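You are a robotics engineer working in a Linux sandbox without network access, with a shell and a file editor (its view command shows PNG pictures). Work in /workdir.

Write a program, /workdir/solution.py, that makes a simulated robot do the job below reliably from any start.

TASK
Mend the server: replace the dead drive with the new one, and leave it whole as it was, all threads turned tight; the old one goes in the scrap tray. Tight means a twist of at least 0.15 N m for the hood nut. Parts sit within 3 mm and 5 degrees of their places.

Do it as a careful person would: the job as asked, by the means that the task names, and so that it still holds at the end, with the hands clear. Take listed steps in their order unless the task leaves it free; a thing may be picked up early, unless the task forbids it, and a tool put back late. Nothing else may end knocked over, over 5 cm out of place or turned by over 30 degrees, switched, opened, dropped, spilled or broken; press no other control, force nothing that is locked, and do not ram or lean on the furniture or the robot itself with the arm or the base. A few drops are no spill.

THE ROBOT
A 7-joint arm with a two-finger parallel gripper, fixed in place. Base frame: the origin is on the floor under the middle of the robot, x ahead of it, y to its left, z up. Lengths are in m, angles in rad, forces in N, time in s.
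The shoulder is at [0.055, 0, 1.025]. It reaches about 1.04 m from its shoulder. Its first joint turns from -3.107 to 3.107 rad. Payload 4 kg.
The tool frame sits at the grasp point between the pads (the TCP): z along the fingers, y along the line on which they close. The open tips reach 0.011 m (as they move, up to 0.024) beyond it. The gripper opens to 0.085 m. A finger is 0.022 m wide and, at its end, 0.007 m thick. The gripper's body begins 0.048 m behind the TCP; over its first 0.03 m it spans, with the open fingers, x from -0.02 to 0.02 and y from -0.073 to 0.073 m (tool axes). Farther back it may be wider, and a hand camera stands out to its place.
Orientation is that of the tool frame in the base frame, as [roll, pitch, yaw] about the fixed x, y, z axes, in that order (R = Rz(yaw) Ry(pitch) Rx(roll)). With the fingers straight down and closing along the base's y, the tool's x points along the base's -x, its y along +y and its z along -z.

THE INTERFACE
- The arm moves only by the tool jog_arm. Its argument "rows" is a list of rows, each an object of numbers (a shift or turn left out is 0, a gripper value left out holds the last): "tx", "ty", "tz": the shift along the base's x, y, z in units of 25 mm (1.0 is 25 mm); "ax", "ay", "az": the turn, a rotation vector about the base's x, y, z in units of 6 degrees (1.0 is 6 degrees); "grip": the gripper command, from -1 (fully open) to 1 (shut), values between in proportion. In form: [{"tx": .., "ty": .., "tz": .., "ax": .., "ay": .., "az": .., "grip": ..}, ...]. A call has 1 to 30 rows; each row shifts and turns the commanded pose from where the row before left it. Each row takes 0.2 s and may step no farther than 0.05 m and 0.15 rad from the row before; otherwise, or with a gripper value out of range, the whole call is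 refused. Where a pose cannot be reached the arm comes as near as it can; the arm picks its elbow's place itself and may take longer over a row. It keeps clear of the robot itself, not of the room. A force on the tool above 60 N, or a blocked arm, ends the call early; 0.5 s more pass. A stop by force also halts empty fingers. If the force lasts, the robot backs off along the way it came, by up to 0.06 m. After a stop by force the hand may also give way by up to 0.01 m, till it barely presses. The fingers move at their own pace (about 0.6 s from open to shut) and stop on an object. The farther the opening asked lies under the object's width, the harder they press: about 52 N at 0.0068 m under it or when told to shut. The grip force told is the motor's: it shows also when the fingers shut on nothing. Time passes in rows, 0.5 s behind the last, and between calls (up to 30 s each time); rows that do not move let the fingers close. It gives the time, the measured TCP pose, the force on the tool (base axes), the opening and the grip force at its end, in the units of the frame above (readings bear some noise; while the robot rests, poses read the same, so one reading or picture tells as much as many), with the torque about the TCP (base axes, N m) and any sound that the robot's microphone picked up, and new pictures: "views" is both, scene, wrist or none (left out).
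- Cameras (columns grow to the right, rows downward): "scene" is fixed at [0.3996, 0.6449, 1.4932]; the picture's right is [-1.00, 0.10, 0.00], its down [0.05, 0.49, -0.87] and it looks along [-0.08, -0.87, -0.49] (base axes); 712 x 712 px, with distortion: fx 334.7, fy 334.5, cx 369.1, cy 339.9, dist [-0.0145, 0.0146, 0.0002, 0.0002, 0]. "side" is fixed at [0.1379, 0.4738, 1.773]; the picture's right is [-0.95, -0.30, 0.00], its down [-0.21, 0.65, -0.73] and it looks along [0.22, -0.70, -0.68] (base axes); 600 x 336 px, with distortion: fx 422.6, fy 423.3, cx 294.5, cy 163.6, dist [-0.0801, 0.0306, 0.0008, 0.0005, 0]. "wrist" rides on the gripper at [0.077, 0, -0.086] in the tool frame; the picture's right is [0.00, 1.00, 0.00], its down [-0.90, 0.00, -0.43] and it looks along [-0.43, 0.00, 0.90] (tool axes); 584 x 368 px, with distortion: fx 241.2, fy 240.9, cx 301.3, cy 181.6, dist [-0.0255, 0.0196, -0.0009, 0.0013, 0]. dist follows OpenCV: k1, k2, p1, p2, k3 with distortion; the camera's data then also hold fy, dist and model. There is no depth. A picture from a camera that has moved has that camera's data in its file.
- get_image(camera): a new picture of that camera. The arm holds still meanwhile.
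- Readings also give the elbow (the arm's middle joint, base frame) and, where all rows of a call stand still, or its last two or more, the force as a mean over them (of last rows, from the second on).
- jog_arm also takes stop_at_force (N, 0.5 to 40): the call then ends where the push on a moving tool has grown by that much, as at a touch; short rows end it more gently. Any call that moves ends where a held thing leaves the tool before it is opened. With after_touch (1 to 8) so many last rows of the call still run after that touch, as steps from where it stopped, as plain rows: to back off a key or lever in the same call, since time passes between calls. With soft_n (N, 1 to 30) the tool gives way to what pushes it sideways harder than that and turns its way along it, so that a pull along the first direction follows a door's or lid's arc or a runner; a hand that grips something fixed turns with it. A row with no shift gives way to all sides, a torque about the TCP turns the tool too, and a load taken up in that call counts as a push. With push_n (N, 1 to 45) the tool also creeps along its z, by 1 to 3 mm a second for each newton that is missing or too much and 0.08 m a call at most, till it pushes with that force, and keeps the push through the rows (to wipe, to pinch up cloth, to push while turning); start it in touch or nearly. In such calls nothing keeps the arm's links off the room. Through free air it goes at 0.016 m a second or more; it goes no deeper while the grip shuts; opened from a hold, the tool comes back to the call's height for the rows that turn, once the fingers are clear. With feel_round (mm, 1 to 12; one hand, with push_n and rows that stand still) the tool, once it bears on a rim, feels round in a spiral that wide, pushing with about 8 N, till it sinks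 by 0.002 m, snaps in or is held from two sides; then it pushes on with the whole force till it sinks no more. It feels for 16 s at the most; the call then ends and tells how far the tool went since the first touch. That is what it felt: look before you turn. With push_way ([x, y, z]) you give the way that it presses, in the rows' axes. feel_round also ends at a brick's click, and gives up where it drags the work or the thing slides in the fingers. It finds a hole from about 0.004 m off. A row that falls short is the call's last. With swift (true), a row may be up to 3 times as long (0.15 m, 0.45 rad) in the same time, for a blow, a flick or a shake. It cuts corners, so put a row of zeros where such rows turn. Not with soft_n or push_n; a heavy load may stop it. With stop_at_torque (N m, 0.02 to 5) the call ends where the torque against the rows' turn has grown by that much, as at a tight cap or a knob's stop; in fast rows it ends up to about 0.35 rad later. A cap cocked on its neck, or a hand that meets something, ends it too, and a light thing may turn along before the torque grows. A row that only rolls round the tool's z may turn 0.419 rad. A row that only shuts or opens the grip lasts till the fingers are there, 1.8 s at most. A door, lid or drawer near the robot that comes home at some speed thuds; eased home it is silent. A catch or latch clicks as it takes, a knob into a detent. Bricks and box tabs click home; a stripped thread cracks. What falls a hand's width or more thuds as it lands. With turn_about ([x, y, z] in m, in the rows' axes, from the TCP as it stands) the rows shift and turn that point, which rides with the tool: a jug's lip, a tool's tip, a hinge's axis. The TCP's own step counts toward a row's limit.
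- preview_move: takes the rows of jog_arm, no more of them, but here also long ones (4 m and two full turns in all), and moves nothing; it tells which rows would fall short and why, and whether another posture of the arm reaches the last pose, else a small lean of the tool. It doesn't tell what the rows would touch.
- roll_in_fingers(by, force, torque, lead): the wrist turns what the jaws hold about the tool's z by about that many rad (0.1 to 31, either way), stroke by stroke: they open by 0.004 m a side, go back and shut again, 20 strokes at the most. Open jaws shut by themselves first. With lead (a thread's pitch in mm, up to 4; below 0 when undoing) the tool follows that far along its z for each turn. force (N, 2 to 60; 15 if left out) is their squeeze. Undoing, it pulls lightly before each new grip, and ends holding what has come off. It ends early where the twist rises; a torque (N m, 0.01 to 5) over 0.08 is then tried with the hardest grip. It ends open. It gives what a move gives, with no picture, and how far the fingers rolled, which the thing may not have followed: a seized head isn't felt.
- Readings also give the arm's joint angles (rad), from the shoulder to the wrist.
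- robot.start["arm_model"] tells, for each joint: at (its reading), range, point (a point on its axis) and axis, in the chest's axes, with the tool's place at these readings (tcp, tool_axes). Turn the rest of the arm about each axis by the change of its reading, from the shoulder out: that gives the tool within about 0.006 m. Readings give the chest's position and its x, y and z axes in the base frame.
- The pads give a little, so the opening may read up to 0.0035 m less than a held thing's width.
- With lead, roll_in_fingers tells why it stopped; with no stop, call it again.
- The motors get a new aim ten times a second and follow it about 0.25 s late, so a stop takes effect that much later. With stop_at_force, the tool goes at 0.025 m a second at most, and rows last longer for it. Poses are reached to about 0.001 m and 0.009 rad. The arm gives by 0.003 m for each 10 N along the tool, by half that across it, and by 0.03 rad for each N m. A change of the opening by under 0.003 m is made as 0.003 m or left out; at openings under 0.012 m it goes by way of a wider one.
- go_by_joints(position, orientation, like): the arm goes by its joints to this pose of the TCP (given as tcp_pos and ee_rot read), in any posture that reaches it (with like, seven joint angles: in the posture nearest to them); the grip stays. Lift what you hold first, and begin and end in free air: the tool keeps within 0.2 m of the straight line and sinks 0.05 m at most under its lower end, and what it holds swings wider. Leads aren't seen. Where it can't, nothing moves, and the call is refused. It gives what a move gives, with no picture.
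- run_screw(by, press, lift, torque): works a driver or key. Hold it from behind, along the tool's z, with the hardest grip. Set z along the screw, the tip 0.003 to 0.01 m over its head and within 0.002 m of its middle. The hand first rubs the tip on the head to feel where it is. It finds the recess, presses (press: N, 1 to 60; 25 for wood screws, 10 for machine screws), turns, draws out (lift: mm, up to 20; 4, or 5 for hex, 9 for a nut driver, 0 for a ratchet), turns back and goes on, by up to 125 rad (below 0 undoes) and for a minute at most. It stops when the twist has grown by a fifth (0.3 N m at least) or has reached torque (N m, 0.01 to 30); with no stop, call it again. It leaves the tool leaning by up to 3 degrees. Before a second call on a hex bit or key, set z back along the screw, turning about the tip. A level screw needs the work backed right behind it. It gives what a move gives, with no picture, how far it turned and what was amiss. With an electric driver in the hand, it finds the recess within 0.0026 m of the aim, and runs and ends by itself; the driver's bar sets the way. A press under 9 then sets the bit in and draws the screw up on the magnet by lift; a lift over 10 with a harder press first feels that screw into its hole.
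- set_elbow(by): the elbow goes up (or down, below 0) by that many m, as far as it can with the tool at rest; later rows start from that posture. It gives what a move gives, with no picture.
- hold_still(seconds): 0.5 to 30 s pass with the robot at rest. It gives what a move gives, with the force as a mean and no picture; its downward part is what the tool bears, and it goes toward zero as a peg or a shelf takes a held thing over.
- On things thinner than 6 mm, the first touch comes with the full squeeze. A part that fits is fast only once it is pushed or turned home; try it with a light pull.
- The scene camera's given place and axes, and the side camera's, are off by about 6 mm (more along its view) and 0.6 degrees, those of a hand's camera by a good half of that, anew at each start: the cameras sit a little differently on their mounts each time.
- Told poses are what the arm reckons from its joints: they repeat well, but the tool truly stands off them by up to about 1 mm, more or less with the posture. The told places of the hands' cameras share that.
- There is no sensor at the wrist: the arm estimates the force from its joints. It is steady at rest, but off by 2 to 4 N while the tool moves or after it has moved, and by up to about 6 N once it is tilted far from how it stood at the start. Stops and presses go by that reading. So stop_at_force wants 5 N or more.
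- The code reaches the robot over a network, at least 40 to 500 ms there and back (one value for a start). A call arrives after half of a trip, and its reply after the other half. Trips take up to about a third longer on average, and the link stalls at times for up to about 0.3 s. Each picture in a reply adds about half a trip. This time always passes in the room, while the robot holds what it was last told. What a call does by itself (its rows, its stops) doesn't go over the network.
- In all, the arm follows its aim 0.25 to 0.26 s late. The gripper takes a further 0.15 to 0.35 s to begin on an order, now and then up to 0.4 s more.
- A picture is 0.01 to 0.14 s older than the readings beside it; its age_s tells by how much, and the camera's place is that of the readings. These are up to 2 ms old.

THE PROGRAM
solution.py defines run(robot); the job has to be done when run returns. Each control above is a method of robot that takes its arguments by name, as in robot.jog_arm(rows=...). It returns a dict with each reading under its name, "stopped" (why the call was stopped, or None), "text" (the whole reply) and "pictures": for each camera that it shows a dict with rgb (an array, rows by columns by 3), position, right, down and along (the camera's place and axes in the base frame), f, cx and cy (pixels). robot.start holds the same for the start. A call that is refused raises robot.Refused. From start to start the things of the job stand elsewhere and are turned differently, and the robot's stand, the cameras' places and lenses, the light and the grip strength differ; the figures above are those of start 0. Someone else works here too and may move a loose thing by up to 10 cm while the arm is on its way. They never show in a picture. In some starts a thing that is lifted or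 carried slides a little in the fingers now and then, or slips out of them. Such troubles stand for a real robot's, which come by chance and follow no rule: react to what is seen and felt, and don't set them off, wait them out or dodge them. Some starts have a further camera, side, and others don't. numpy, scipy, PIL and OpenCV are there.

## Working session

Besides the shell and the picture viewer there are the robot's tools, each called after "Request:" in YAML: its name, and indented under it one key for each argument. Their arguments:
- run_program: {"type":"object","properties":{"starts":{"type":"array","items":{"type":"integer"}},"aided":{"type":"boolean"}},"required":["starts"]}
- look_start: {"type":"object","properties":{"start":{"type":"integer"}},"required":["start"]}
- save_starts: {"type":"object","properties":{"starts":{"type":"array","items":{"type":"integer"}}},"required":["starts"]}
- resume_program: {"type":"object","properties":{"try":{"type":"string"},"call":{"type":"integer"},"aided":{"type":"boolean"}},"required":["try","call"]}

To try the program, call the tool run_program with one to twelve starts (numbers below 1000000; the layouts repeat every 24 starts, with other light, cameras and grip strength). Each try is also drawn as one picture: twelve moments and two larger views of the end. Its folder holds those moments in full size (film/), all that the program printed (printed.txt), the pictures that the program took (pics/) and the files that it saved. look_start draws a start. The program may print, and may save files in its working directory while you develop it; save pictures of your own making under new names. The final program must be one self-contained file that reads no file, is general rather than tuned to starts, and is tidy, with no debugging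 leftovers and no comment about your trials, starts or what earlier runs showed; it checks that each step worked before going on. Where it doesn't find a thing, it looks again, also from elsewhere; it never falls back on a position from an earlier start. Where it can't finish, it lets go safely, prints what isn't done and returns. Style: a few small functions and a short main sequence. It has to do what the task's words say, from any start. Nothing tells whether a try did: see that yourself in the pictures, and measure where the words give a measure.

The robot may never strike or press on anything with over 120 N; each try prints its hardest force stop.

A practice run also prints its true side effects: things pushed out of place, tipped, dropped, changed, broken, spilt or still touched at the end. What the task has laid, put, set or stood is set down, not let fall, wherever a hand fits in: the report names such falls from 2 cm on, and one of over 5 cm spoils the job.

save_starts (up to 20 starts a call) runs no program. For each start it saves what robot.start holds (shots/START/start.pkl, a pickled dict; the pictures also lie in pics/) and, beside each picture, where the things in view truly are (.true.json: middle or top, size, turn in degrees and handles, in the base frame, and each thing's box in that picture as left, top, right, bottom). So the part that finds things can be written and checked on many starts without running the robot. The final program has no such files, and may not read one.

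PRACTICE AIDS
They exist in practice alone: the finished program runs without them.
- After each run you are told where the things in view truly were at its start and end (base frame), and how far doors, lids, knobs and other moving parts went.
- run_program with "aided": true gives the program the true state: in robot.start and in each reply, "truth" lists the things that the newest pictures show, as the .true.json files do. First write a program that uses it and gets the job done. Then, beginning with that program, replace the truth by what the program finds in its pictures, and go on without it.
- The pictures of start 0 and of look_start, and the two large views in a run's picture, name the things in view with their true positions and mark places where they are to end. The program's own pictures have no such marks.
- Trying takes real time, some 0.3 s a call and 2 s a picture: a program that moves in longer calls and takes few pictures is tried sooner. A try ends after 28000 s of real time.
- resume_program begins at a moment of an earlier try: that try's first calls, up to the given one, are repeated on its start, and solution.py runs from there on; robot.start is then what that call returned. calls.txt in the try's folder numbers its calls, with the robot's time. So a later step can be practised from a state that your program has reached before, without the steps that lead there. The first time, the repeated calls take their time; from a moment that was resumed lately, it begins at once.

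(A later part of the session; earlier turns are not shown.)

View /workdir/pics/a.jpg

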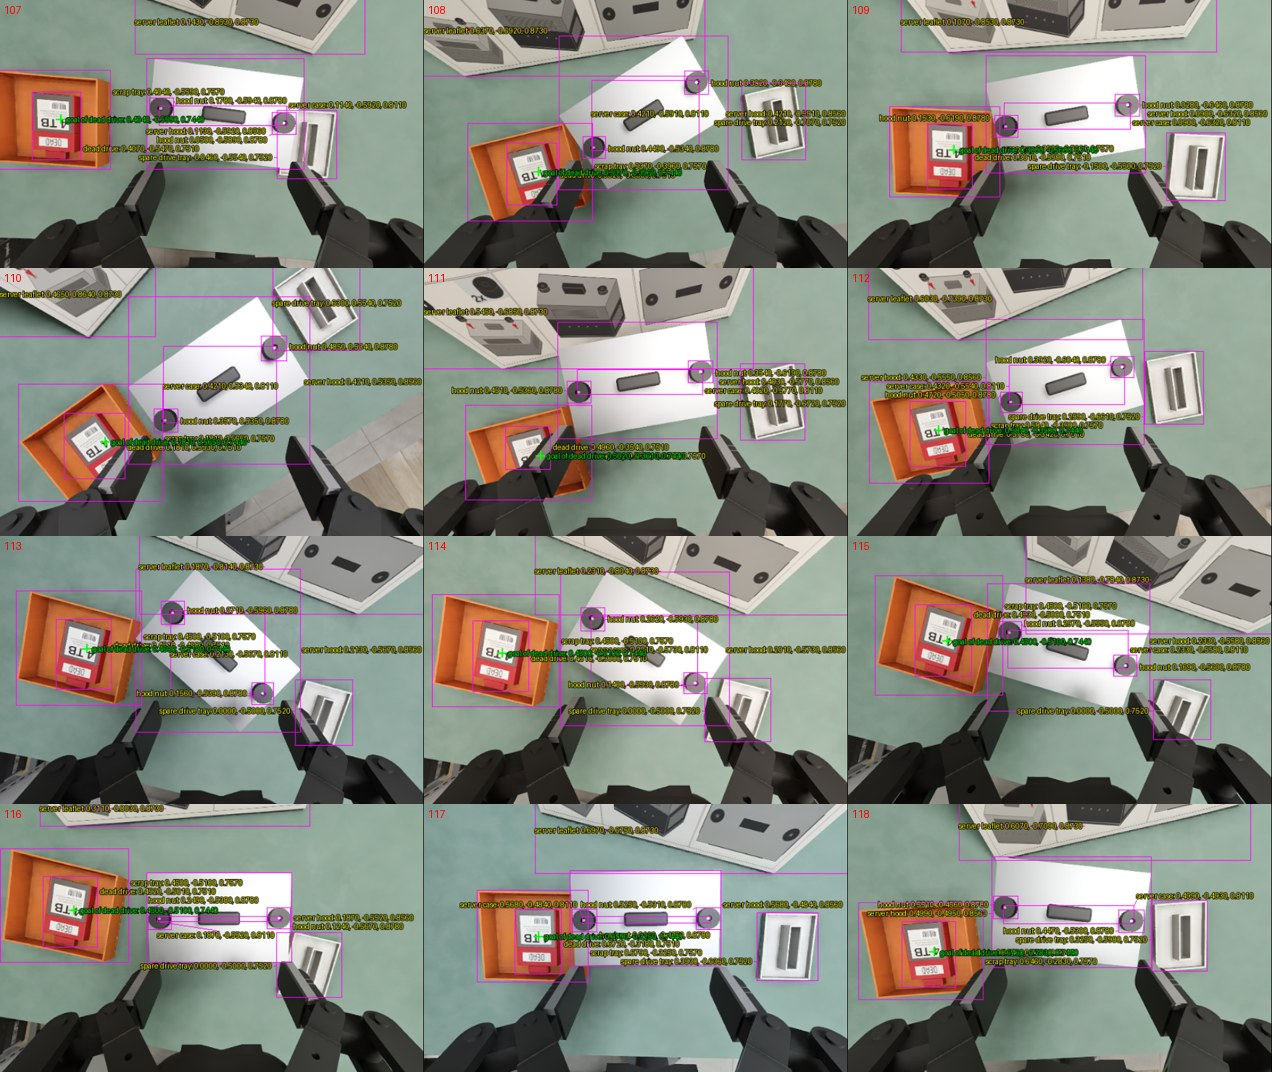

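```bash
cd /workdir && sed -n 1,620p solution.py
```

```text
"""Mend the server: nuts off, hood off, dead drive to the scrap tray, new drive in, hood on, nuts tight."""
from collections import namedtuple
from contextlib import suppress
from itertools import chain, islice, product

import cv2
import numpy as np
from scipy import ndimage
from scipy.optimize import minimize
from scipy.signal import fftconvolve
from scipy.spatial.transform import Rotation

# ---------------------------------------------------------------- geometry

ROUND = np.arange(12) * np.pi / 6


def frame(xyz=(0, 0, 0), turn=(0, 0, 0)):
    """A 4x4 pose from a place and a rotation vector."""
    pose = np.eye(4)
    pose[:3, :3] = Rotation.from_rotvec(turn).as_matrix()
    pose[:3, 3] = xyz
    return pose


def level(xyz, yaw):
    return frame(xyz, (0, 0, yaw))


def shifted(pose, x=0.0, y=0.0, z=0.0):
    """The pose moved along the base's axes."""
    return frame((x, y, z)) @ pose


def apply(pose, points):
    return np.asarray(points, float) @ pose[:3, :3].T + pose[:3, 3]


def yaw_of(pose):
    return np.arctan2(pose[1, 0], pose[0, 0])


def turn_of(matrix):
    return Rotation.from_matrix(matrix[:3, :3]).as_rotvec()


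def tilt_of(pose):
    return np.arccos(np.clip(pose[2, 2], -1, 1))


def wrap(angle, period=2 * np.pi):
    return (angle + period / 2) % period - period / 2


def apart(a, b):
    """The level distance between two poses."""
    return np.linalg.norm(a[:2, 3] - b[:2, 3])


def box(half_x, half_y, low, high):
    return np.array([(x, y, z) for x in (-half_x, half_x) for y in (-half_y, half_y) for z in (low, high)])


def walls(half_x, half_y, high):
    """The four walls of an open box, as boxes that reach into the ground."""
    return ([box(0.003, half_y, -0.02, high) + (side * (half_x - 0.002), 0, 0) for side in (-1, 1)]
            + [box(half_x, 0.003, -0.02, high) + (0, side * (half_y - 0.002), 0) for side in (-1, 1)])


def sides(corners):
    """A box's sides toward -x, +x, -y, +y, +z and -z, each with its corners anticlockwise from outside."""
    return corners[np.array([(0, 1, 3, 2), (4, 6, 7, 5), (0, 4, 5, 1), (2, 3, 7, 6), (1, 5, 7, 3), (0, 2, 6, 4)])]


def facing(panels, eye):
    """How squarely each flat panel faces `eye`: a cosine."""
    normals, rays = np.cross(panels[:, 1] - panels[:, 0], panels[:, 2] - panels[:, 1]), eye - panels.mean(axis=1)
    return (normals * rays).sum(axis=1) / np.linalg.norm(normals, axis=1) / np.linalg.norm(rays, axis=1)


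def lattice(shape, counts=(3, 3, 3)):
    """A grid of points through the box round a shape."""
    return np.array(list(product(*map(np.linspace, shape.min(axis=0), shape.max(axis=0), counts))))


def resting(shape, turn):
    """The pose in which a shape that is turned so lies on the ground, round the origin."""
    points = apply(frame(turn=turn), shape)
    middle = (points.min(axis=0) + points.max(axis=0)) / 2
    return frame((-middle[0], -middle[1], -points[:, 2].min()), turn)


def depth_in(shape, pose, points):
    """How deep points lie in the box round a shape; below zero outside it."""
    local = apply(np.linalg.inv(pose), points)
    return np.minimum(local - shape.min(axis=0), shape.max(axis=0) - local).min(axis=-1)


def edge(a, b, step=0.003):
    """Points along a straight edge, each with the edge's direction."""
    a, b = np.array(a, float), np.array(b, float)
    length = np.linalg.norm(b - a)
    count = max(1, int(length / step))
    shares = 0.05 + 0.9 * (np.arange(count)[:, None] + 0.5) / count
    return np.hstack([a + shares * (b - a), np.tile((b - a) / length, (count, 1))])


def rectangle(half_x, half_y, z, x=0.0, step=0.003):
    corners = [(x + i * half_x, j * half_y, z) for i, j in ((-1, -1), (1, -1), (1, 1), (-1, 1))]
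    return np.vstack([edge(corners[i - 1], corners[i], step) for i in range(4)])


def circle(radius, z, x=0.0, count=32):
    angles = np.linspace(0, 2 * np.pi, count, endpoint=False)
    cos, sin = np.cos(angles), np.sin(angles)
    return np.column_stack([x + radius * cos, radius * sin, np.full(count, z), -sin, cos, 0 * cos])


def near_side(ring, eye):
    """The part of a level circle round the origin that faces `eye`."""
    return ring[(ring[:, :2] * (eye[:2] - ring[:, :2])).sum(axis=1) > 0]


def borders(panels, step):
    return [edge(panel[i - 1], panel[i], step) for panel in panels for i in range(4)]


def silhouette(shape, eye, step):
    """The edges that bound a convex shape as seen from `eye`."""
    rays = (shape - eye) @ np.linalg.svd([shape.mean(axis=0) - eye])[2].T
    hull = shape[cv2.convexHull(np.float32(rays[:, 1:] / rays[:, :1]), returnPoints=False)[:, 0]]
    return np.vstack([edge(hull[i - 1], hull[i], step) for i in range(len(hull))])


def tip_reach(gap):
    """How far the finger tips stand beyond the TCP at this opening."""
    return 0.024 - 0.057 * (1 - np.sqrt(1 - (gap / 0.114 - 0.1) ** 2))


# ---------------------------------------------------------------- pictures


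class View:
    """One picture with its camera. `mount` corrects the camera's told pose, in the camera's axes."""

    def __init__(self, picture, mount=np.eye(4), tool=None, gap=None, held=()):
        self.rgb = picture["rgb"].astype(np.float32)
        self.told = np.eye(4)
        self.told[:3] = np.column_stack([picture[key] for key in ("right", "down", "along", "position")])
        self.mount, self.tool = mount, tool
        self.lens = np.array([[picture["f"], 0, picture["cx"]],
                              [0, picture.get("fy", picture["f"]), picture["cy"]], [0, 0, 1]])
        self.dist = np.array(picture.get("dist", np.zeros(5)), float)
        self.smooth = cv2.GaussianBlur(self.rgb, (0, 0), 0.8)
        self.grey, log = self.smooth.mean(axis=2), np.log(self.smooth + 8)
        self.tint = np.dstack([log[..., 1] - log[..., 0], log[..., 1] - log[..., 2]])
        self.clear = np.ones(self.rgb.shape[:2], np.uint8)
        if tool is not None:
            for piece in finger_pieces(gap) + list(held):
                self.clear &= 1 - self.covered(apply(tool, piece))

    @property
    def camera(self):
        return self.told @ self.mount

    def project(self, points, mount=None):
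        camera = self.camera if mount is None else self.told @ mount
        local = (np.asarray(points) - camera[:3, 3]) @ camera[:3, :3]
        x, y = np.clip(local[..., :2] / np.maximum(local[..., 2:], 1e-3), -3, 3).T
        k1, k2, p1, p2 = self.dist[:4]
        square = np.minimum(x * x + y * y, 3.0)
        scale = 1 + k1 * square + k2 * square ** 2
        u = x * scale + 2 * p1 * x * y + p2 * (square + 2 * x * x)
        v = y * scale + 2 * p2 * x * y + p1 * (square + 2 * y * y)
        return np.stack([u.T, v.T], -1) * self.lens[[0, 1], [0, 1]] + self.lens[:2, 2]

    def eye_in(self, pose):
        return apply(np.linalg.inv(pose), self.camera[:3, 3])

    def span(self, length, z):
        """How many pixels a length covers at height z under the camera."""
        return int(length * self.lens[0, 0] / max(self.camera[2, 3] - z, 0.05))

    def covered(self, shape):
        """The mask that a convex shape covers."""
        outline = cv2.convexHull(self.project(shape).round().astype(np.int32))
        return cv2.fillConvexPoly(np.zeros_like(self.clear), outline, 1)

    def on_plane(self, pixels, z):
        """Where the pixels' rays meet the level plane at height z."""
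        flat = cv2.undistortPoints(np.asarray(pixels, float).reshape(-1, 1, 2), self.lens, self.dist)[:, 0]
        rays = np.column_stack([flat, np.ones(len(flat))]) @ self.camera[:3, :3].T
        eye = self.camera[:3, 3]
        return eye + rays * ((z - eye[2]) / np.minimum(rays[:, 2:], -1e-3))

    def sample(self, image, pixels, order=cv2.INTER_LINEAR):
        """The image's values at an array of pixels; zero outside the picture."""
        grid = pixels.reshape(-1, pixels.shape[-2], 2).astype(np.float32)
        values = cv2.remap(image, grid, None, order, borderMode=cv2.BORDER_CONSTANT)
        return values.reshape(pixels.shape[:-1] + image.shape[2:])

    def sees(self, pixels):
        return self.sample(self.clear, pixels, cv2.INTER_NEAREST) > 0

    def read(self, image, points):
        """The image's values at those of the points that are in sight."""
        pixels = self.project(points)
        return self.sample(np.float32(image), pixels)[self.sees(pixels)]


def finger_pieces(gap):
    """Convex pieces of the gripper, in the tool frame."""
    tip, pieces = tip_reach(gap), [box(0.017, 0.04, -0.06, -0.047)]
    for side in (-1, 1):
        pad = box(0.0125, 0.006, tip - 0.04, tip + 0.001) + (0, side * (gap / 2 + 0.005), 0)
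        joint = box(0.015, 0.016, tip - 0.05, tip - 0.037) + (0, side * (gap / 2 + 0.015), 0)
        knuckle = box(0.015, 0.03, -0.08, -0.06) + (0, side * (0.035 + gap / 8), 0)
        pieces += [pad, np.vstack([joint, knuckle])]
    return pieces


def find_edges(view, model, pose, reach):
    """For the model's points: the picture's edge within `reach` pixels, its normal, and its weight."""
    points = apply(pose, model[:, :3])
    pixels = view.project(points)
    along = view.project(points + 1e-4 * model[:, 3:] @ pose[:3, :3].T) - pixels
    normal = along[:, ::-1] * (1, -1) / (np.linalg.norm(along, axis=1, keepdims=True) + 1e-12)
    steps = np.arange(-reach - 1, reach + 1.01, 0.5)
    line = pixels[:, None] + steps[:, None] * normal[:, None]
    colours = view.sample(view.smooth, line, cv2.INTER_CUBIC)
    slope = np.linalg.norm(colours[:, 2:] - colours[:, :-2], axis=2)
    before, here, after = slope[:, :-2], slope[:, 1:-1], slope[:, 2:]
    peaks = (here >= before) & (here > after) & (here > 4)
    merit = peaks * np.sqrt(here) * np.exp(-(steps[2:-2] / reach) ** 2)
    at = np.arange(len(model)), merit.argmax(axis=1)
    offset = steps[2:-2][at[1]] + 0.25 * (before - after)[at] / np.minimum((before - 2 * here + after)[at], -1e-6)
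    visible = view.sees(line[:, [0, len(steps) // 2, -1]]).all(axis=1)
    weight = visible * peaks[at] * np.minimum(here[at] / 15, 1)
    return pixels + (offset * peaks[at])[:, None] * normal, normal, weight, visible


def fit_edges(views, edges, pose, spread, reaches=(8, 5, 3, 2, 2), pivot=None, mount_spread=np.zeros(6)):
    """Lay a part's edges on those in the pictures. `edges` gives those that show from a point in its frame.

    `spread` tells how far the pose may give, as three shifts and three turns in its own axes or those of `pivot`;
    `mount_spread` tells the same of the camera's mount. Gives the pose and the share of edges that agree.
    """
    pivot, mount = pose if pivot is None else pivot, views[0].mount
    start, models = np.linalg.inv(pivot) @ pose, [edges(view.eye_in(pose)) for view in views]
    scale = np.concatenate([spread, mount_spread])
    free, values = np.flatnonzero(scale), np.zeros(12)

    def poses(values):
        change = values * scale
        return pivot @ frame(change[:3], change[3:6]) @ start, mount @ frame(change[6:9], change[9:])

    def misses(values):
        pose, mount = poses(values)
        return np.concatenate([((view.project(apply(pose, model[:, :3]), mount) - target) * normal).sum(axis=1)
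                               for view, model, (target, normal, _, _) in zip(views, models, found)])

    for reach in reaches:
        found = [find_edges(view, model, pose, reach) for view, model in zip(views, models)]
        strength = np.concatenate([each[2] for each in found])
        miss = misses(values)
        slopes = np.column_stack([(misses(values + 0.01 * np.eye(12)[i]) - miss) / 0.01 for i in free])
        step = np.zeros(len(free))
        for width in (1.0, 0.6, 0.4, 0.3, 0.25, 0.25):
            weight = strength / (1 + ((miss + slopes @ step) / (width * reach)) ** 2) ** 2
            step = -np.linalg.solve(slopes.T @ (weight[:, None] * slopes) + np.eye(len(free)),
                                    slopes.T @ (weight * miss) + values[free])
        values[free] += step
        pose, fitted = poses(values)
        for view in views:
            view.mount = fitted
    visible = np.concatenate([each[3] for each in found])
    agreeing = (np.abs(misses(values)) < 1.0) & (strength > 0)
    ways = np.abs(np.vstack(models)[:, 3:]).argmax(axis=1)
    shares = [agreeing[ways == way].sum() / max(visible[ways == way].sum(), 0.3 * (ways == way).sum())
              for way in range(3) if (ways == way).mean() > 0.2]
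    return pose, min(shares)


def blobs(mask, least=12, gap=0):
    """The pixels of each patch of a mask, largest first; pieces up to `gap` pixels apart count as one."""
    labels = ndimage.label(ndimage.maximum_filter(mask, gap + 1))[0] * mask
    patches = [np.argwhere(labels[part] == i + 1)[:, ::-1] + (part[1].start, part[0].start)
               for i, part in enumerate(ndimage.find_objects(labels))]
    return sorted((patch for patch in patches if len(patch) >= least), key=len, reverse=True)


def dark_patches(view, z, width, shares=(0.55, 0.75)):
    """Patches darker than their surroundings, up to `width` wide at height z."""
    size = view.span(width, z) | 1
    around = cv2.morphologyEx(view.grey, cv2.MORPH_CLOSE, cv2.getStructuringElement(cv2.MORPH_ELLIPSE, (size, size)))
    return [patch for share in shares for patch in blobs((view.grey < share * around) & (view.clear > 0))]


def rings(view, z, radius, cell=0.0015):
    """The middles of level circles of this radius at height z, the clearest first."""
    x, y = np.mgrid[-0.4:0.4:cell, -0.4:0.4:cell]
    points = view.on_plane([view.lens[:2, 2]], z)[0] + np.dstack([x, y, 0 * x])
    pixels = view.project(points)
    along_x, along_y = np.gradient(np.log(view.sample(view.smooth, pixels) + 8), axis=(0, 1))
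    slopes = ((along_x + 1j * along_y) ** 2).sum(axis=2) * view.sees(pixels)
    spokes = np.add.outer(np.arange(-10, 11), 1j * np.arange(-10, 11))
    ring = np.exp(-(np.abs(spokes) - radius / cell) ** 2 - 2j * np.angle(spokes))
    score = fftconvolve(slopes / (np.abs(slopes) + 0.002), ring / np.abs(ring).sum(), "same").real
    peaks = (score == ndimage.maximum_filter(score, 9)) & (score > 0.5)
    return points[peaks][np.argsort(-score[peaks])]


def footprint(view, patch, z):
    """The pose, length and width of the rectangle round a patch that lies at height z."""
    middle, (a, b), degrees = cv2.minAreaRect(view.on_plane(patch, z)[:, :2].astype(np.float32))
    return level((*middle, z), np.radians(degrees + 90 * (b > a))), max(a, b), min(a, b)


def crossing(views, masks):
    """The point where the rays through the middles of masks come nearest to each other."""
    across, eyes = [], [view.camera[:3, 3] for view in views]
    for view, mask, eye in zip(views, masks, eyes):
        moments = cv2.moments(mask, True)
        middle = np.array([moments["m10"], moments["m01"]]) / max(moments["m00"], 1)
        ray = view.on_plane([middle], eye[2] - 1)[0] - eye
        across.append(np.eye(3) - np.outer(ray, ray) / (ray @ ray))
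    return np.linalg.lstsq(sum(across), sum(each @ eye for each, eye in zip(across, eyes)), rcond=None)[0]


def match_masks(views, masks, paint, middle):
    """The pose, however turned, in which a part's painted picture covers the masks best, and how well it does."""
    def overlap(pose):
        pairs = [(paint(view, pose), mask) for view, mask in zip(views, masks)]
        return sum(cv2.countNonZero(a & b) for a, b in pairs) / sum(cv2.countNonZero(a | b) + 1 for a, b in pairs)

    def centred(tilt, yaw, spin):
        pose = level(target, yaw) @ frame(turn=(0, tilt, 0)) @ level(-middle, spin)
        return shifted(pose, *(target - crossing(views, [paint(view, pose) for view in views])))

    def refined(start, size):
        def posed(values):
            return start @ frame(middle + values[:3] / 25, values[3:]) @ frame(-middle)

        fit = minimize(lambda values: -overlap(posed(values)), np.zeros(6), method="Nelder-Mead",
                       options={"initial_simplex": size * np.eye(7, 6, -1), "xatol": 0.005, "fatol": 0.002})
        return posed(fit.x), -fit.fun

    target, step = crossing(views, masks), np.pi / 6
    starts = [centred(tilt, yaw, spin) for tilt in np.arange(7) * step for spin in np.arange(6) * step
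              for yaw in np.arange(0, 2 * np.pi, step / max(np.sin(tilt), 0.01))]
    pose, _ = best(refined(start, 0.2) for start in sorted(starts, key=overlap)[-8:])
    return refined(pose, 0.08)


def best(fits):
    return max(fits, key=lambda fit: fit[1], default=(None, 0))


# ---------------------------------------------------------------- the parts
# Each part's frame lies in the middle of its foot. The server's x runs along the row of bays.

CASE_HEIGHT, HOOD_HEIGHT, POST_TOP = 0.083, 0.049, 0.129
HANDLE_LENGTH, HANDLE_WIDTH, HANDLE_HEIGHT = 0.044, 0.014, 0.018
HOOD_TOP = CASE_HEIGHT + HOOD_HEIGHT
STUDS = (-0.064, 0.064)
BAYS, BAY_FLOOR = (-0.036, -0.012, 0.012, 0.036), 0.012
NUT_RADIUS, NUT_HEIGHT, COLLAR_HEIGHT, NUT_PITCH = 0.0107, 0.013, 0.0035, 0.8
DRIVE_THICKNESS, DRIVE_WIDTH, DRIVE_BODY, DRIVE_HEIGHT = 0.015, 0.072, 0.1, 0.115
TRAY_FLOOR, TRAY_HEIGHT = 0.004, 0.034

SERVER_SHAPE = box(0.08, 0.05, 0, HOOD_TOP)
HOOD_BOX, HOOD_WALL = box(0.08, 0.05, 0, HOOD_HEIGHT), 0.002
HANDLE_SHAPE = box(HANDLE_LENGTH / 2, HANDLE_WIDTH / 2, HOOD_HEIGHT, HOOD_HEIGHT + HANDLE_HEIGHT)
HOOD_SHAPE = np.vstack([HOOD_BOX, HANDLE_SHAPE])
DRIVE_SHAPE, DRIVE_NECK = box(0.008, 0.037, 0, DRIVE_HEIGHT), np.array([0, 0, 0.07])
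TRAY_SHAPE = box(0.085, 0.075, 0, TRAY_HEIGHT)

# A nut is a knurled wheel on a narrower collar.
NUT_RIMS = [circle(NUT_RADIUS, z, count=48) for z in (COLLAR_HEIGHT, NUT_HEIGHT - 0.0004)]
NUT_WHEEL, NUT_COLLAR = np.vstack(NUT_RIMS)[:, :3], np.vstack([circle(0.0074, z) for z in (0, COLLAR_HEIGHT)])[:, :3]
NUT_SHAPE = np.vstack([NUT_WHEEL, NUT_COLLAR])
NUT_ON_SIDE, NUT_FLIPPED = resting(NUT_SHAPE, (0, np.pi / 2, 0)), resting(NUT_SHAPE, (0, np.pi, 0))

# The flat faces of a drive: those of its coloured body and tab, and those of its bare disk and its labels.
DRIVE_BLOCK = box(0.0075, 0.036, 0, DRIVE_BODY)
DRIVE_COLOURED = np.vstack([sides(DRIVE_BLOCK), sides(box(0.006, 0.018, DRIVE_BODY, DRIVE_HEIGHT))[:5]])
DRIVE_PLAIN = np.vstack([sides(box(0.0075, 0.033, 0, 0.067))[[0, 1, 5]], sides(box(0.0075, 0.025, 0.0755, 0.092))[:2],
                         sides(box(0.0075, 0.027, 0.011, 0.062))[:2], sides(box(0.0041, 0.0155, 0, DRIVE_HEIGHT))[4:5]])


def server_edges(eye):
    return rectangle(0.08, 0.05, HOOD_TOP)


def hood_edges(eye):
    return rectangle(0.08, 0.05, HOOD_HEIGHT)


def hood_faces(eye):
    """The hood's faces that are turned most toward `eye`. Those seen at a slant only mirror the bench."""
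    cosines = facing(sides(HOOD_BOX), eye)
    return sides(HOOD_BOX)[cosines >= min(0.35, cosines.max())]


def hood_outline(eye):
    return np.vstack(borders(hood_faces(eye), 0.004))


def case_edges(eye):
    """The labels on the drives' tabs, the two posts and the rim."""
    return np.vstack([rectangle(0.0041, 0.0155, BAY_FLOOR + DRIVE_HEIGHT, x, 0.002) for x in BAYS]
                     + [circle(0.0057, POST_TOP, x, 24) for x in STUDS]
                     + [rectangle(0.0765, 0.0465, CASE_HEIGHT, step=0.005)])


def nut_outline(eye):
    """The wheel's outline, and what stands out from it of the collar's."""
    wheel, collar = (silhouette(shape, eye, 0.0013) for shape in (NUT_WHEEL, NUT_COLLAR))
    rays = collar[:, :3] - eye
    on_wheel = eye[:2] + rays[:, :2] * (COLLAR_HEIGHT - eye[2]) / rays[:, 2:]
    return np.vstack([wheel, collar[np.linalg.norm(on_wheel, axis=1) > NUT_RADIUS]])


def nut_edges(eye):
    """The wheel's rim toward the eye and what shows of the other; on the underside, the collar and the hole too."""
    lower, upper = NUT_RIMS
    if eye[2] > 0:
        return np.vstack([upper, near_side(lower, eye)])
    collar = [near_side(circle(0.007, z), eye) for z in (0, COLLAR_HEIGHT)]
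    return np.vstack([lower, near_side(upper, eye), circle(0.003, 0, count=24), *collar])


def drive_edges(eye):
    shown = DRIVE_PLAIN[facing(DRIVE_PLAIN, eye) > 0.25]
    return np.vstack(borders(shown, 0.002) + [silhouette(DRIVE_BLOCK, eye, 0.004)])


def paint_hood(view, pose):
    return view.covered(apply(pose, np.vstack(hood_faces(view.eye_in(pose))))) & view.clear


def paint_drive(view, pose):
    """The mask that a drive's colour makes in a picture."""
    mask, eye = np.zeros_like(view.clear), view.eye_in(pose)
    for faces, value in ((DRIVE_COLOURED, 1), (DRIVE_PLAIN, 0)):
        for pixels in view.project(apply(pose, faces))[facing(faces, eye) > 0]:
            cv2.fillConvexPoly(mask, np.int32(pixels * 16), value, shift=4)
    return mask & view.clear


# A place where the fingers, closing along the y of `site`, can take a piece of a part. They may lean by `lean` at most.
# necks: how far up the site's z they take it when they come straight down that axis, and when they lean.
Hold = namedtuple("Hold", "site piece width necks lean")


def nut_holds(stance, neck):
    """Holds all round a nut that lies in this stance. Those off its middle are for tight places."""
    for turn, aside in product(np.arange(24) * np.pi / 12, (0, -0.003, 0.003, -0.006, 0.006)):
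        site = np.linalg.inv(stance) @ frame(turn=(0, 0, turn)) @ frame((aside, 0, 0))
        width = np.ptp(NUT_SHAPE @ site[:3, 1]).round(4)
        yield Hold(site, NUT_SHAPE, width, (neck, neck), 0.1 if aside else 1)


QUARTERS = [frame(turn=(0, 0, turn)) for turn in ROUND[::3]]
NUT_HOLDS = [*nut_holds(np.eye(4), 0.0067), *nut_holds(NUT_FLIPPED, 0.0063), *nut_holds(NUT_ON_SIDE, NUT_RADIUS)]
DRIVE_HOLDS = [Hold(site, DRIVE_SHAPE, width, (0.083, 0.064), 4)
               for site, width in zip(QUARTERS, [DRIVE_WIDTH, DRIVE_THICKNESS] * 2)]
HOOD_HOLDS = [Hold(site, HANDLE_SHAPE, width, (0.056, 0.056), 1)
              for site, width in zip(QUARTERS, [HANDLE_WIDTH, HANDLE_LENGTH] * 2)]
HOOD_HOLDS += [Hold(frame((end, 0, 0), (np.pi, 0, 0)) @ site, HOOD_BOX, HOOD_WALL, (-0.01, -0.01), 0.9)
               for end in (-0.079, 0.079) for site in QUARTERS[1::2]]

# edges: those that show best when a part stands upright; outline: when it doesn't. room: its margin on the bench.
Part = namedtuple("Part", "name shape edges outline room holds paint", defaults=[None] * 5)
SERVER = Part("server", SERVER_SHAPE, server_edges, server_edges, 0.012)
CASE = Part("open case", SERVER_SHAPE, case_edges)
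HOOD = Part("hood", HOOD_SHAPE, hood_edges, hood_outline, 0.03, HOOD_HOLDS, paint_hood)
NUT = Part("nut", NUT_SHAPE, nut_edges, nut_outline, 0.08, NUT_HOLDS)
DEAD_DRIVE = Part("dead drive", DRIVE_SHAPE, drive_edges, drive_edges, 0.04, DRIVE_HOLDS, paint_drive)
NEW_DRIVE = DEAD_DRIVE._replace(name="new drive")
TRAY, HOLDER = Part("scrap tray", TRAY_SHAPE), Part("drive holder", box(0.045, 0.06, 0, 0.02))

# The boxes that the hand has to keep out of.
SOLIDS = {CASE.name: [box(0.08, 0.05, 0, CASE_HEIGHT), box(0.044, 0.034, 0, BAY_FLOOR + DRIVE_HEIGHT),
                      *(box(0.005, 0.005, 0, HOOD_TOP + 0.01) + (x, 0, 0) for x in STUDS)],
          HOOD.name: [HOOD_BOX, HANDLE_SHAPE],
          TRAY.name: walls(0.085, 0.075, TRAY_HEIGHT),
          HOLDER.name: [box(0.012, 0.04, 0, 0.02), *walls(0.045, 0.06, 0.008)],
          DEAD_DRIVE.name: [DRIVE_SHAPE], NEW_DRIVE.name: [DRIVE_SHAPE]}


def edges_at(part, pose):
    return part.edges if tilt_of(pose) < 0.12 or part is NUT and tilt_of(pose) > 3 else part.outline


def is_orange(view):
    return (view.tint[..., 0] < -0.3) & (view.tint[..., 1] > 0.3) & (view.smooth[..., 0] > 90)


def is_red(view):
    return (view.tint[..., 0] < -0.4) & (view.tint[..., 1] < 0.25) & (view.smooth[..., 0] > 50)


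def is_blue(view):
    return (view.tint[..., 0] > 0) & (view.tint[..., 1] < -0.18) & (view.smooth[..., 2] > 50)


def is_green(view, bench_tint):
    tint = view.tint - bench_tint
    return ndimage.binary_opening((tint[..., 0] > 0.05) & (tint[..., 1] > 0.075), np.ones((2, 2)))


def is_bench(view, bench_tint):
    return np.linalg.norm(cv2.blur(view.tint, (3, 3)) - bench_tint, axis=2) < 0.08


def is_metal(view, metal_tint):
    grey = np.linalg.norm(cv2.blur(view.tint, (3, 3)) - metal_tint, axis=2) < 0.07
    bright = view.grey > 0.45 * np.median(view.grey)
    return ndimage.binary_opening(ndimage.binary_fill_holes(grey & bright & (view.clear > 0)), np.ones((9, 9)))


def crop_to_bench(view, bench_tint):
    """Leave out of a picture what is seen against the floor."""
    for patch in blobs(is_bench(view, bench_tint), 1, 40)[:1]:
        view.clear &= cv2.fillConvexPoly(np.zeros_like(view.clear), cv2.convexHull(np.int32(patch)), 1)
    return view


def tint_round(view, pose, radii):
    """The commonest tint on rings round a pose."""
    tints = view.read(view.tint, apply(pose, np.vstack([circle(radius, 0, count=100)[:, :3] for radius in radii])))
    if not len(tints):
        return np.zeros(2)
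    alike = np.linalg.norm(tints[:, None] - tints, axis=2) < 0.04
    return tints[alike[alike.sum(axis=1).argmax()]].mean(axis=0)


def spot_hoods(view, z, z_spread=0.0):
    """Hoods with their foot near height z: a dark handle amid the right outline."""
    for patch in dark_patches(view, z + HOOD_HEIGHT, 0.04):
        handle, length, width = footprint(view, patch, z + HOOD_HEIGHT + 0.7 * HANDLE_HEIGHT)
        if 0.03 < length < 0.065 and 0.008 < width < 0.032:
            guess = level((*handle[:2, 3], z), yaw_of(handle))
            pose, share = fit_edges([view], hood_edges, guess, (0.01, 0.01, z_spread, 0, 0, 0.2))
            if apart(pose, guess) < 0.012:
                yield pose, share


def handle_contrast(views, hood):
    """How a hood's handle stands out from what shows at both its ends. A hidden one is given the benefit of doubt."""
    def colours(*places):
        points = apply(hood, [(x, 0, HOOD_HEIGHT + 0.7 * HANDLE_HEIGHT) for x in places])
        logs = np.log(np.vstack([view.read(view.smooth, points) for view in views]) + 8)
        return 4 * logs - 3.4 * logs.mean(axis=1, keepdims=True)

    samples = colours(-0.012, 0, 0.012), colours(-0.032, -0.04), colours(0.032, 0.04)
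    if hood[2, 2] < -0.5 or not all(map(len, samples)):
        return 0.1
    handle, left, right = (np.median(sample, axis=0) for sample in samples)
    return np.linalg.norm([handle - left, handle - right], axis=1).min() - 0.4 * np.linalg.norm(left - right)


def fit_drive(views, rough, overlap):
    drive, _ = fit_edges(views, drive_edges, rough, [0.003] * 3 + [0.05] * 3, (4, 3, 2, 2))
    upright = level(apply(drive, DRIVE_NECK) - DRIVE_NECK, yaw_of(drive))
    return upright if tilt_of(drive) < 0.1 else drive, overlap


def fit_fallen_hood(views, rough, overlap):
    """Fit a hood's box, which may be rolled against `rough`; then tell its top by the dark handle."""
    def rolled(pose, angle):
        return pose @ frame((0, 0, HOOD_HEIGHT / 2), (angle, 0, 0)) @ frame((0, 0, -HOOD_HEIGHT / 2))

    def fitted(guess):
        for reaches in ((16, 12, 8), (8, 5, 3, 2)):
            guess, share = fit_edges(views, hood_outline, guess, [0.01] * 3 + [0.15] * 3, reaches)
        return guess, share if overlap > 0.6 else 0

    hood, share = best(fitted(shifted(rolled(rough, angle), z=z))
                       for angle in np.linspace(-0.45, 0.45, 7) for z in (-0.015, 0, 0.015))
    return max(hood, rolled(hood, np.pi), key=lambda pose: handle_contrast(views, pose)), share


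def spot_servers(view):
    """Hoods at any height that stand out from a coloured ground, as their likenesses on the leaflet don't."""
    for hood, share in chain(*(spot_hoods(view, z, 0.03) for z in np.arange(0.62, 0.95, 0.025))):
        ground = tint_round(view, hood, (0.12, 0.15, 0.2))
        if share > 0.7 and np.linalg.norm(ground - tint_round(view, shifted(hood, z=HOOD_HEIGHT), (0.035,))) > 0.08:
            yield hood, share


def shoulder_shares(view, colour, case):
    """For each bay, how much of its drive's shoulders shows this colour."""
    spots = np.array(list(product((-0.004, 0, 0.004), (-0.032, -0.027, 0.027, 0.032), [BAY_FLOOR + DRIVE_BODY])))
    return [view.read(colour, apply(case, spots + (x, 0, 0))).sum() / len(spots) for x in BAYS]


def spot_cases(view, z):
    """Open cases that stand at height z, by their edges and the blue shoulders of the good drives."""
    def fitted(guess, spread, reaches):
        case, share = fit_edges([view], case_edges, guess, (spread, spread, 0, 0, 0, 20 * spread), reaches)
        return case, (share + np.mean(shoulder_shares(view, blue, case))) / 2

    blue = is_blue(view)
    for patch in blobs(blue, 60, view.span(0.045, z + BAY_FLOOR + DRIVE_BODY))[:2]:
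        block = footprint(view, patch, z + BAY_FLOOR + DRIVE_BODY)[0]
        rough, _ = best(fitted(level((*block[:2, 3], z), yaw_of(block) + turn) @ frame((x, 0, 0)), 0.01, (8, 5, 3, 2))
                        for turn in (0, np.pi / 2) for x in np.arange(-0.024, 0.025, 0.004))
        yield fitted(rough, 0.005, (3, 2, 2))


def spot_trays(view, z):
    for patch in blobs(is_orange(view), 400, 2)[:3]:
        rim, *size = footprint(view, patch, z + TRAY_HEIGHT)
        yield shifted(rim, z=-TRAY_HEIGHT), 1 - 8 * np.abs(size - np.ptp(TRAY_SHAPE[:, :2], axis=0)).sum()


def spot_colour(view, mask, z, gap):
    """Patches of a part's colour near height z, in pieces up to `gap` apart, with how much of the part each is."""
```

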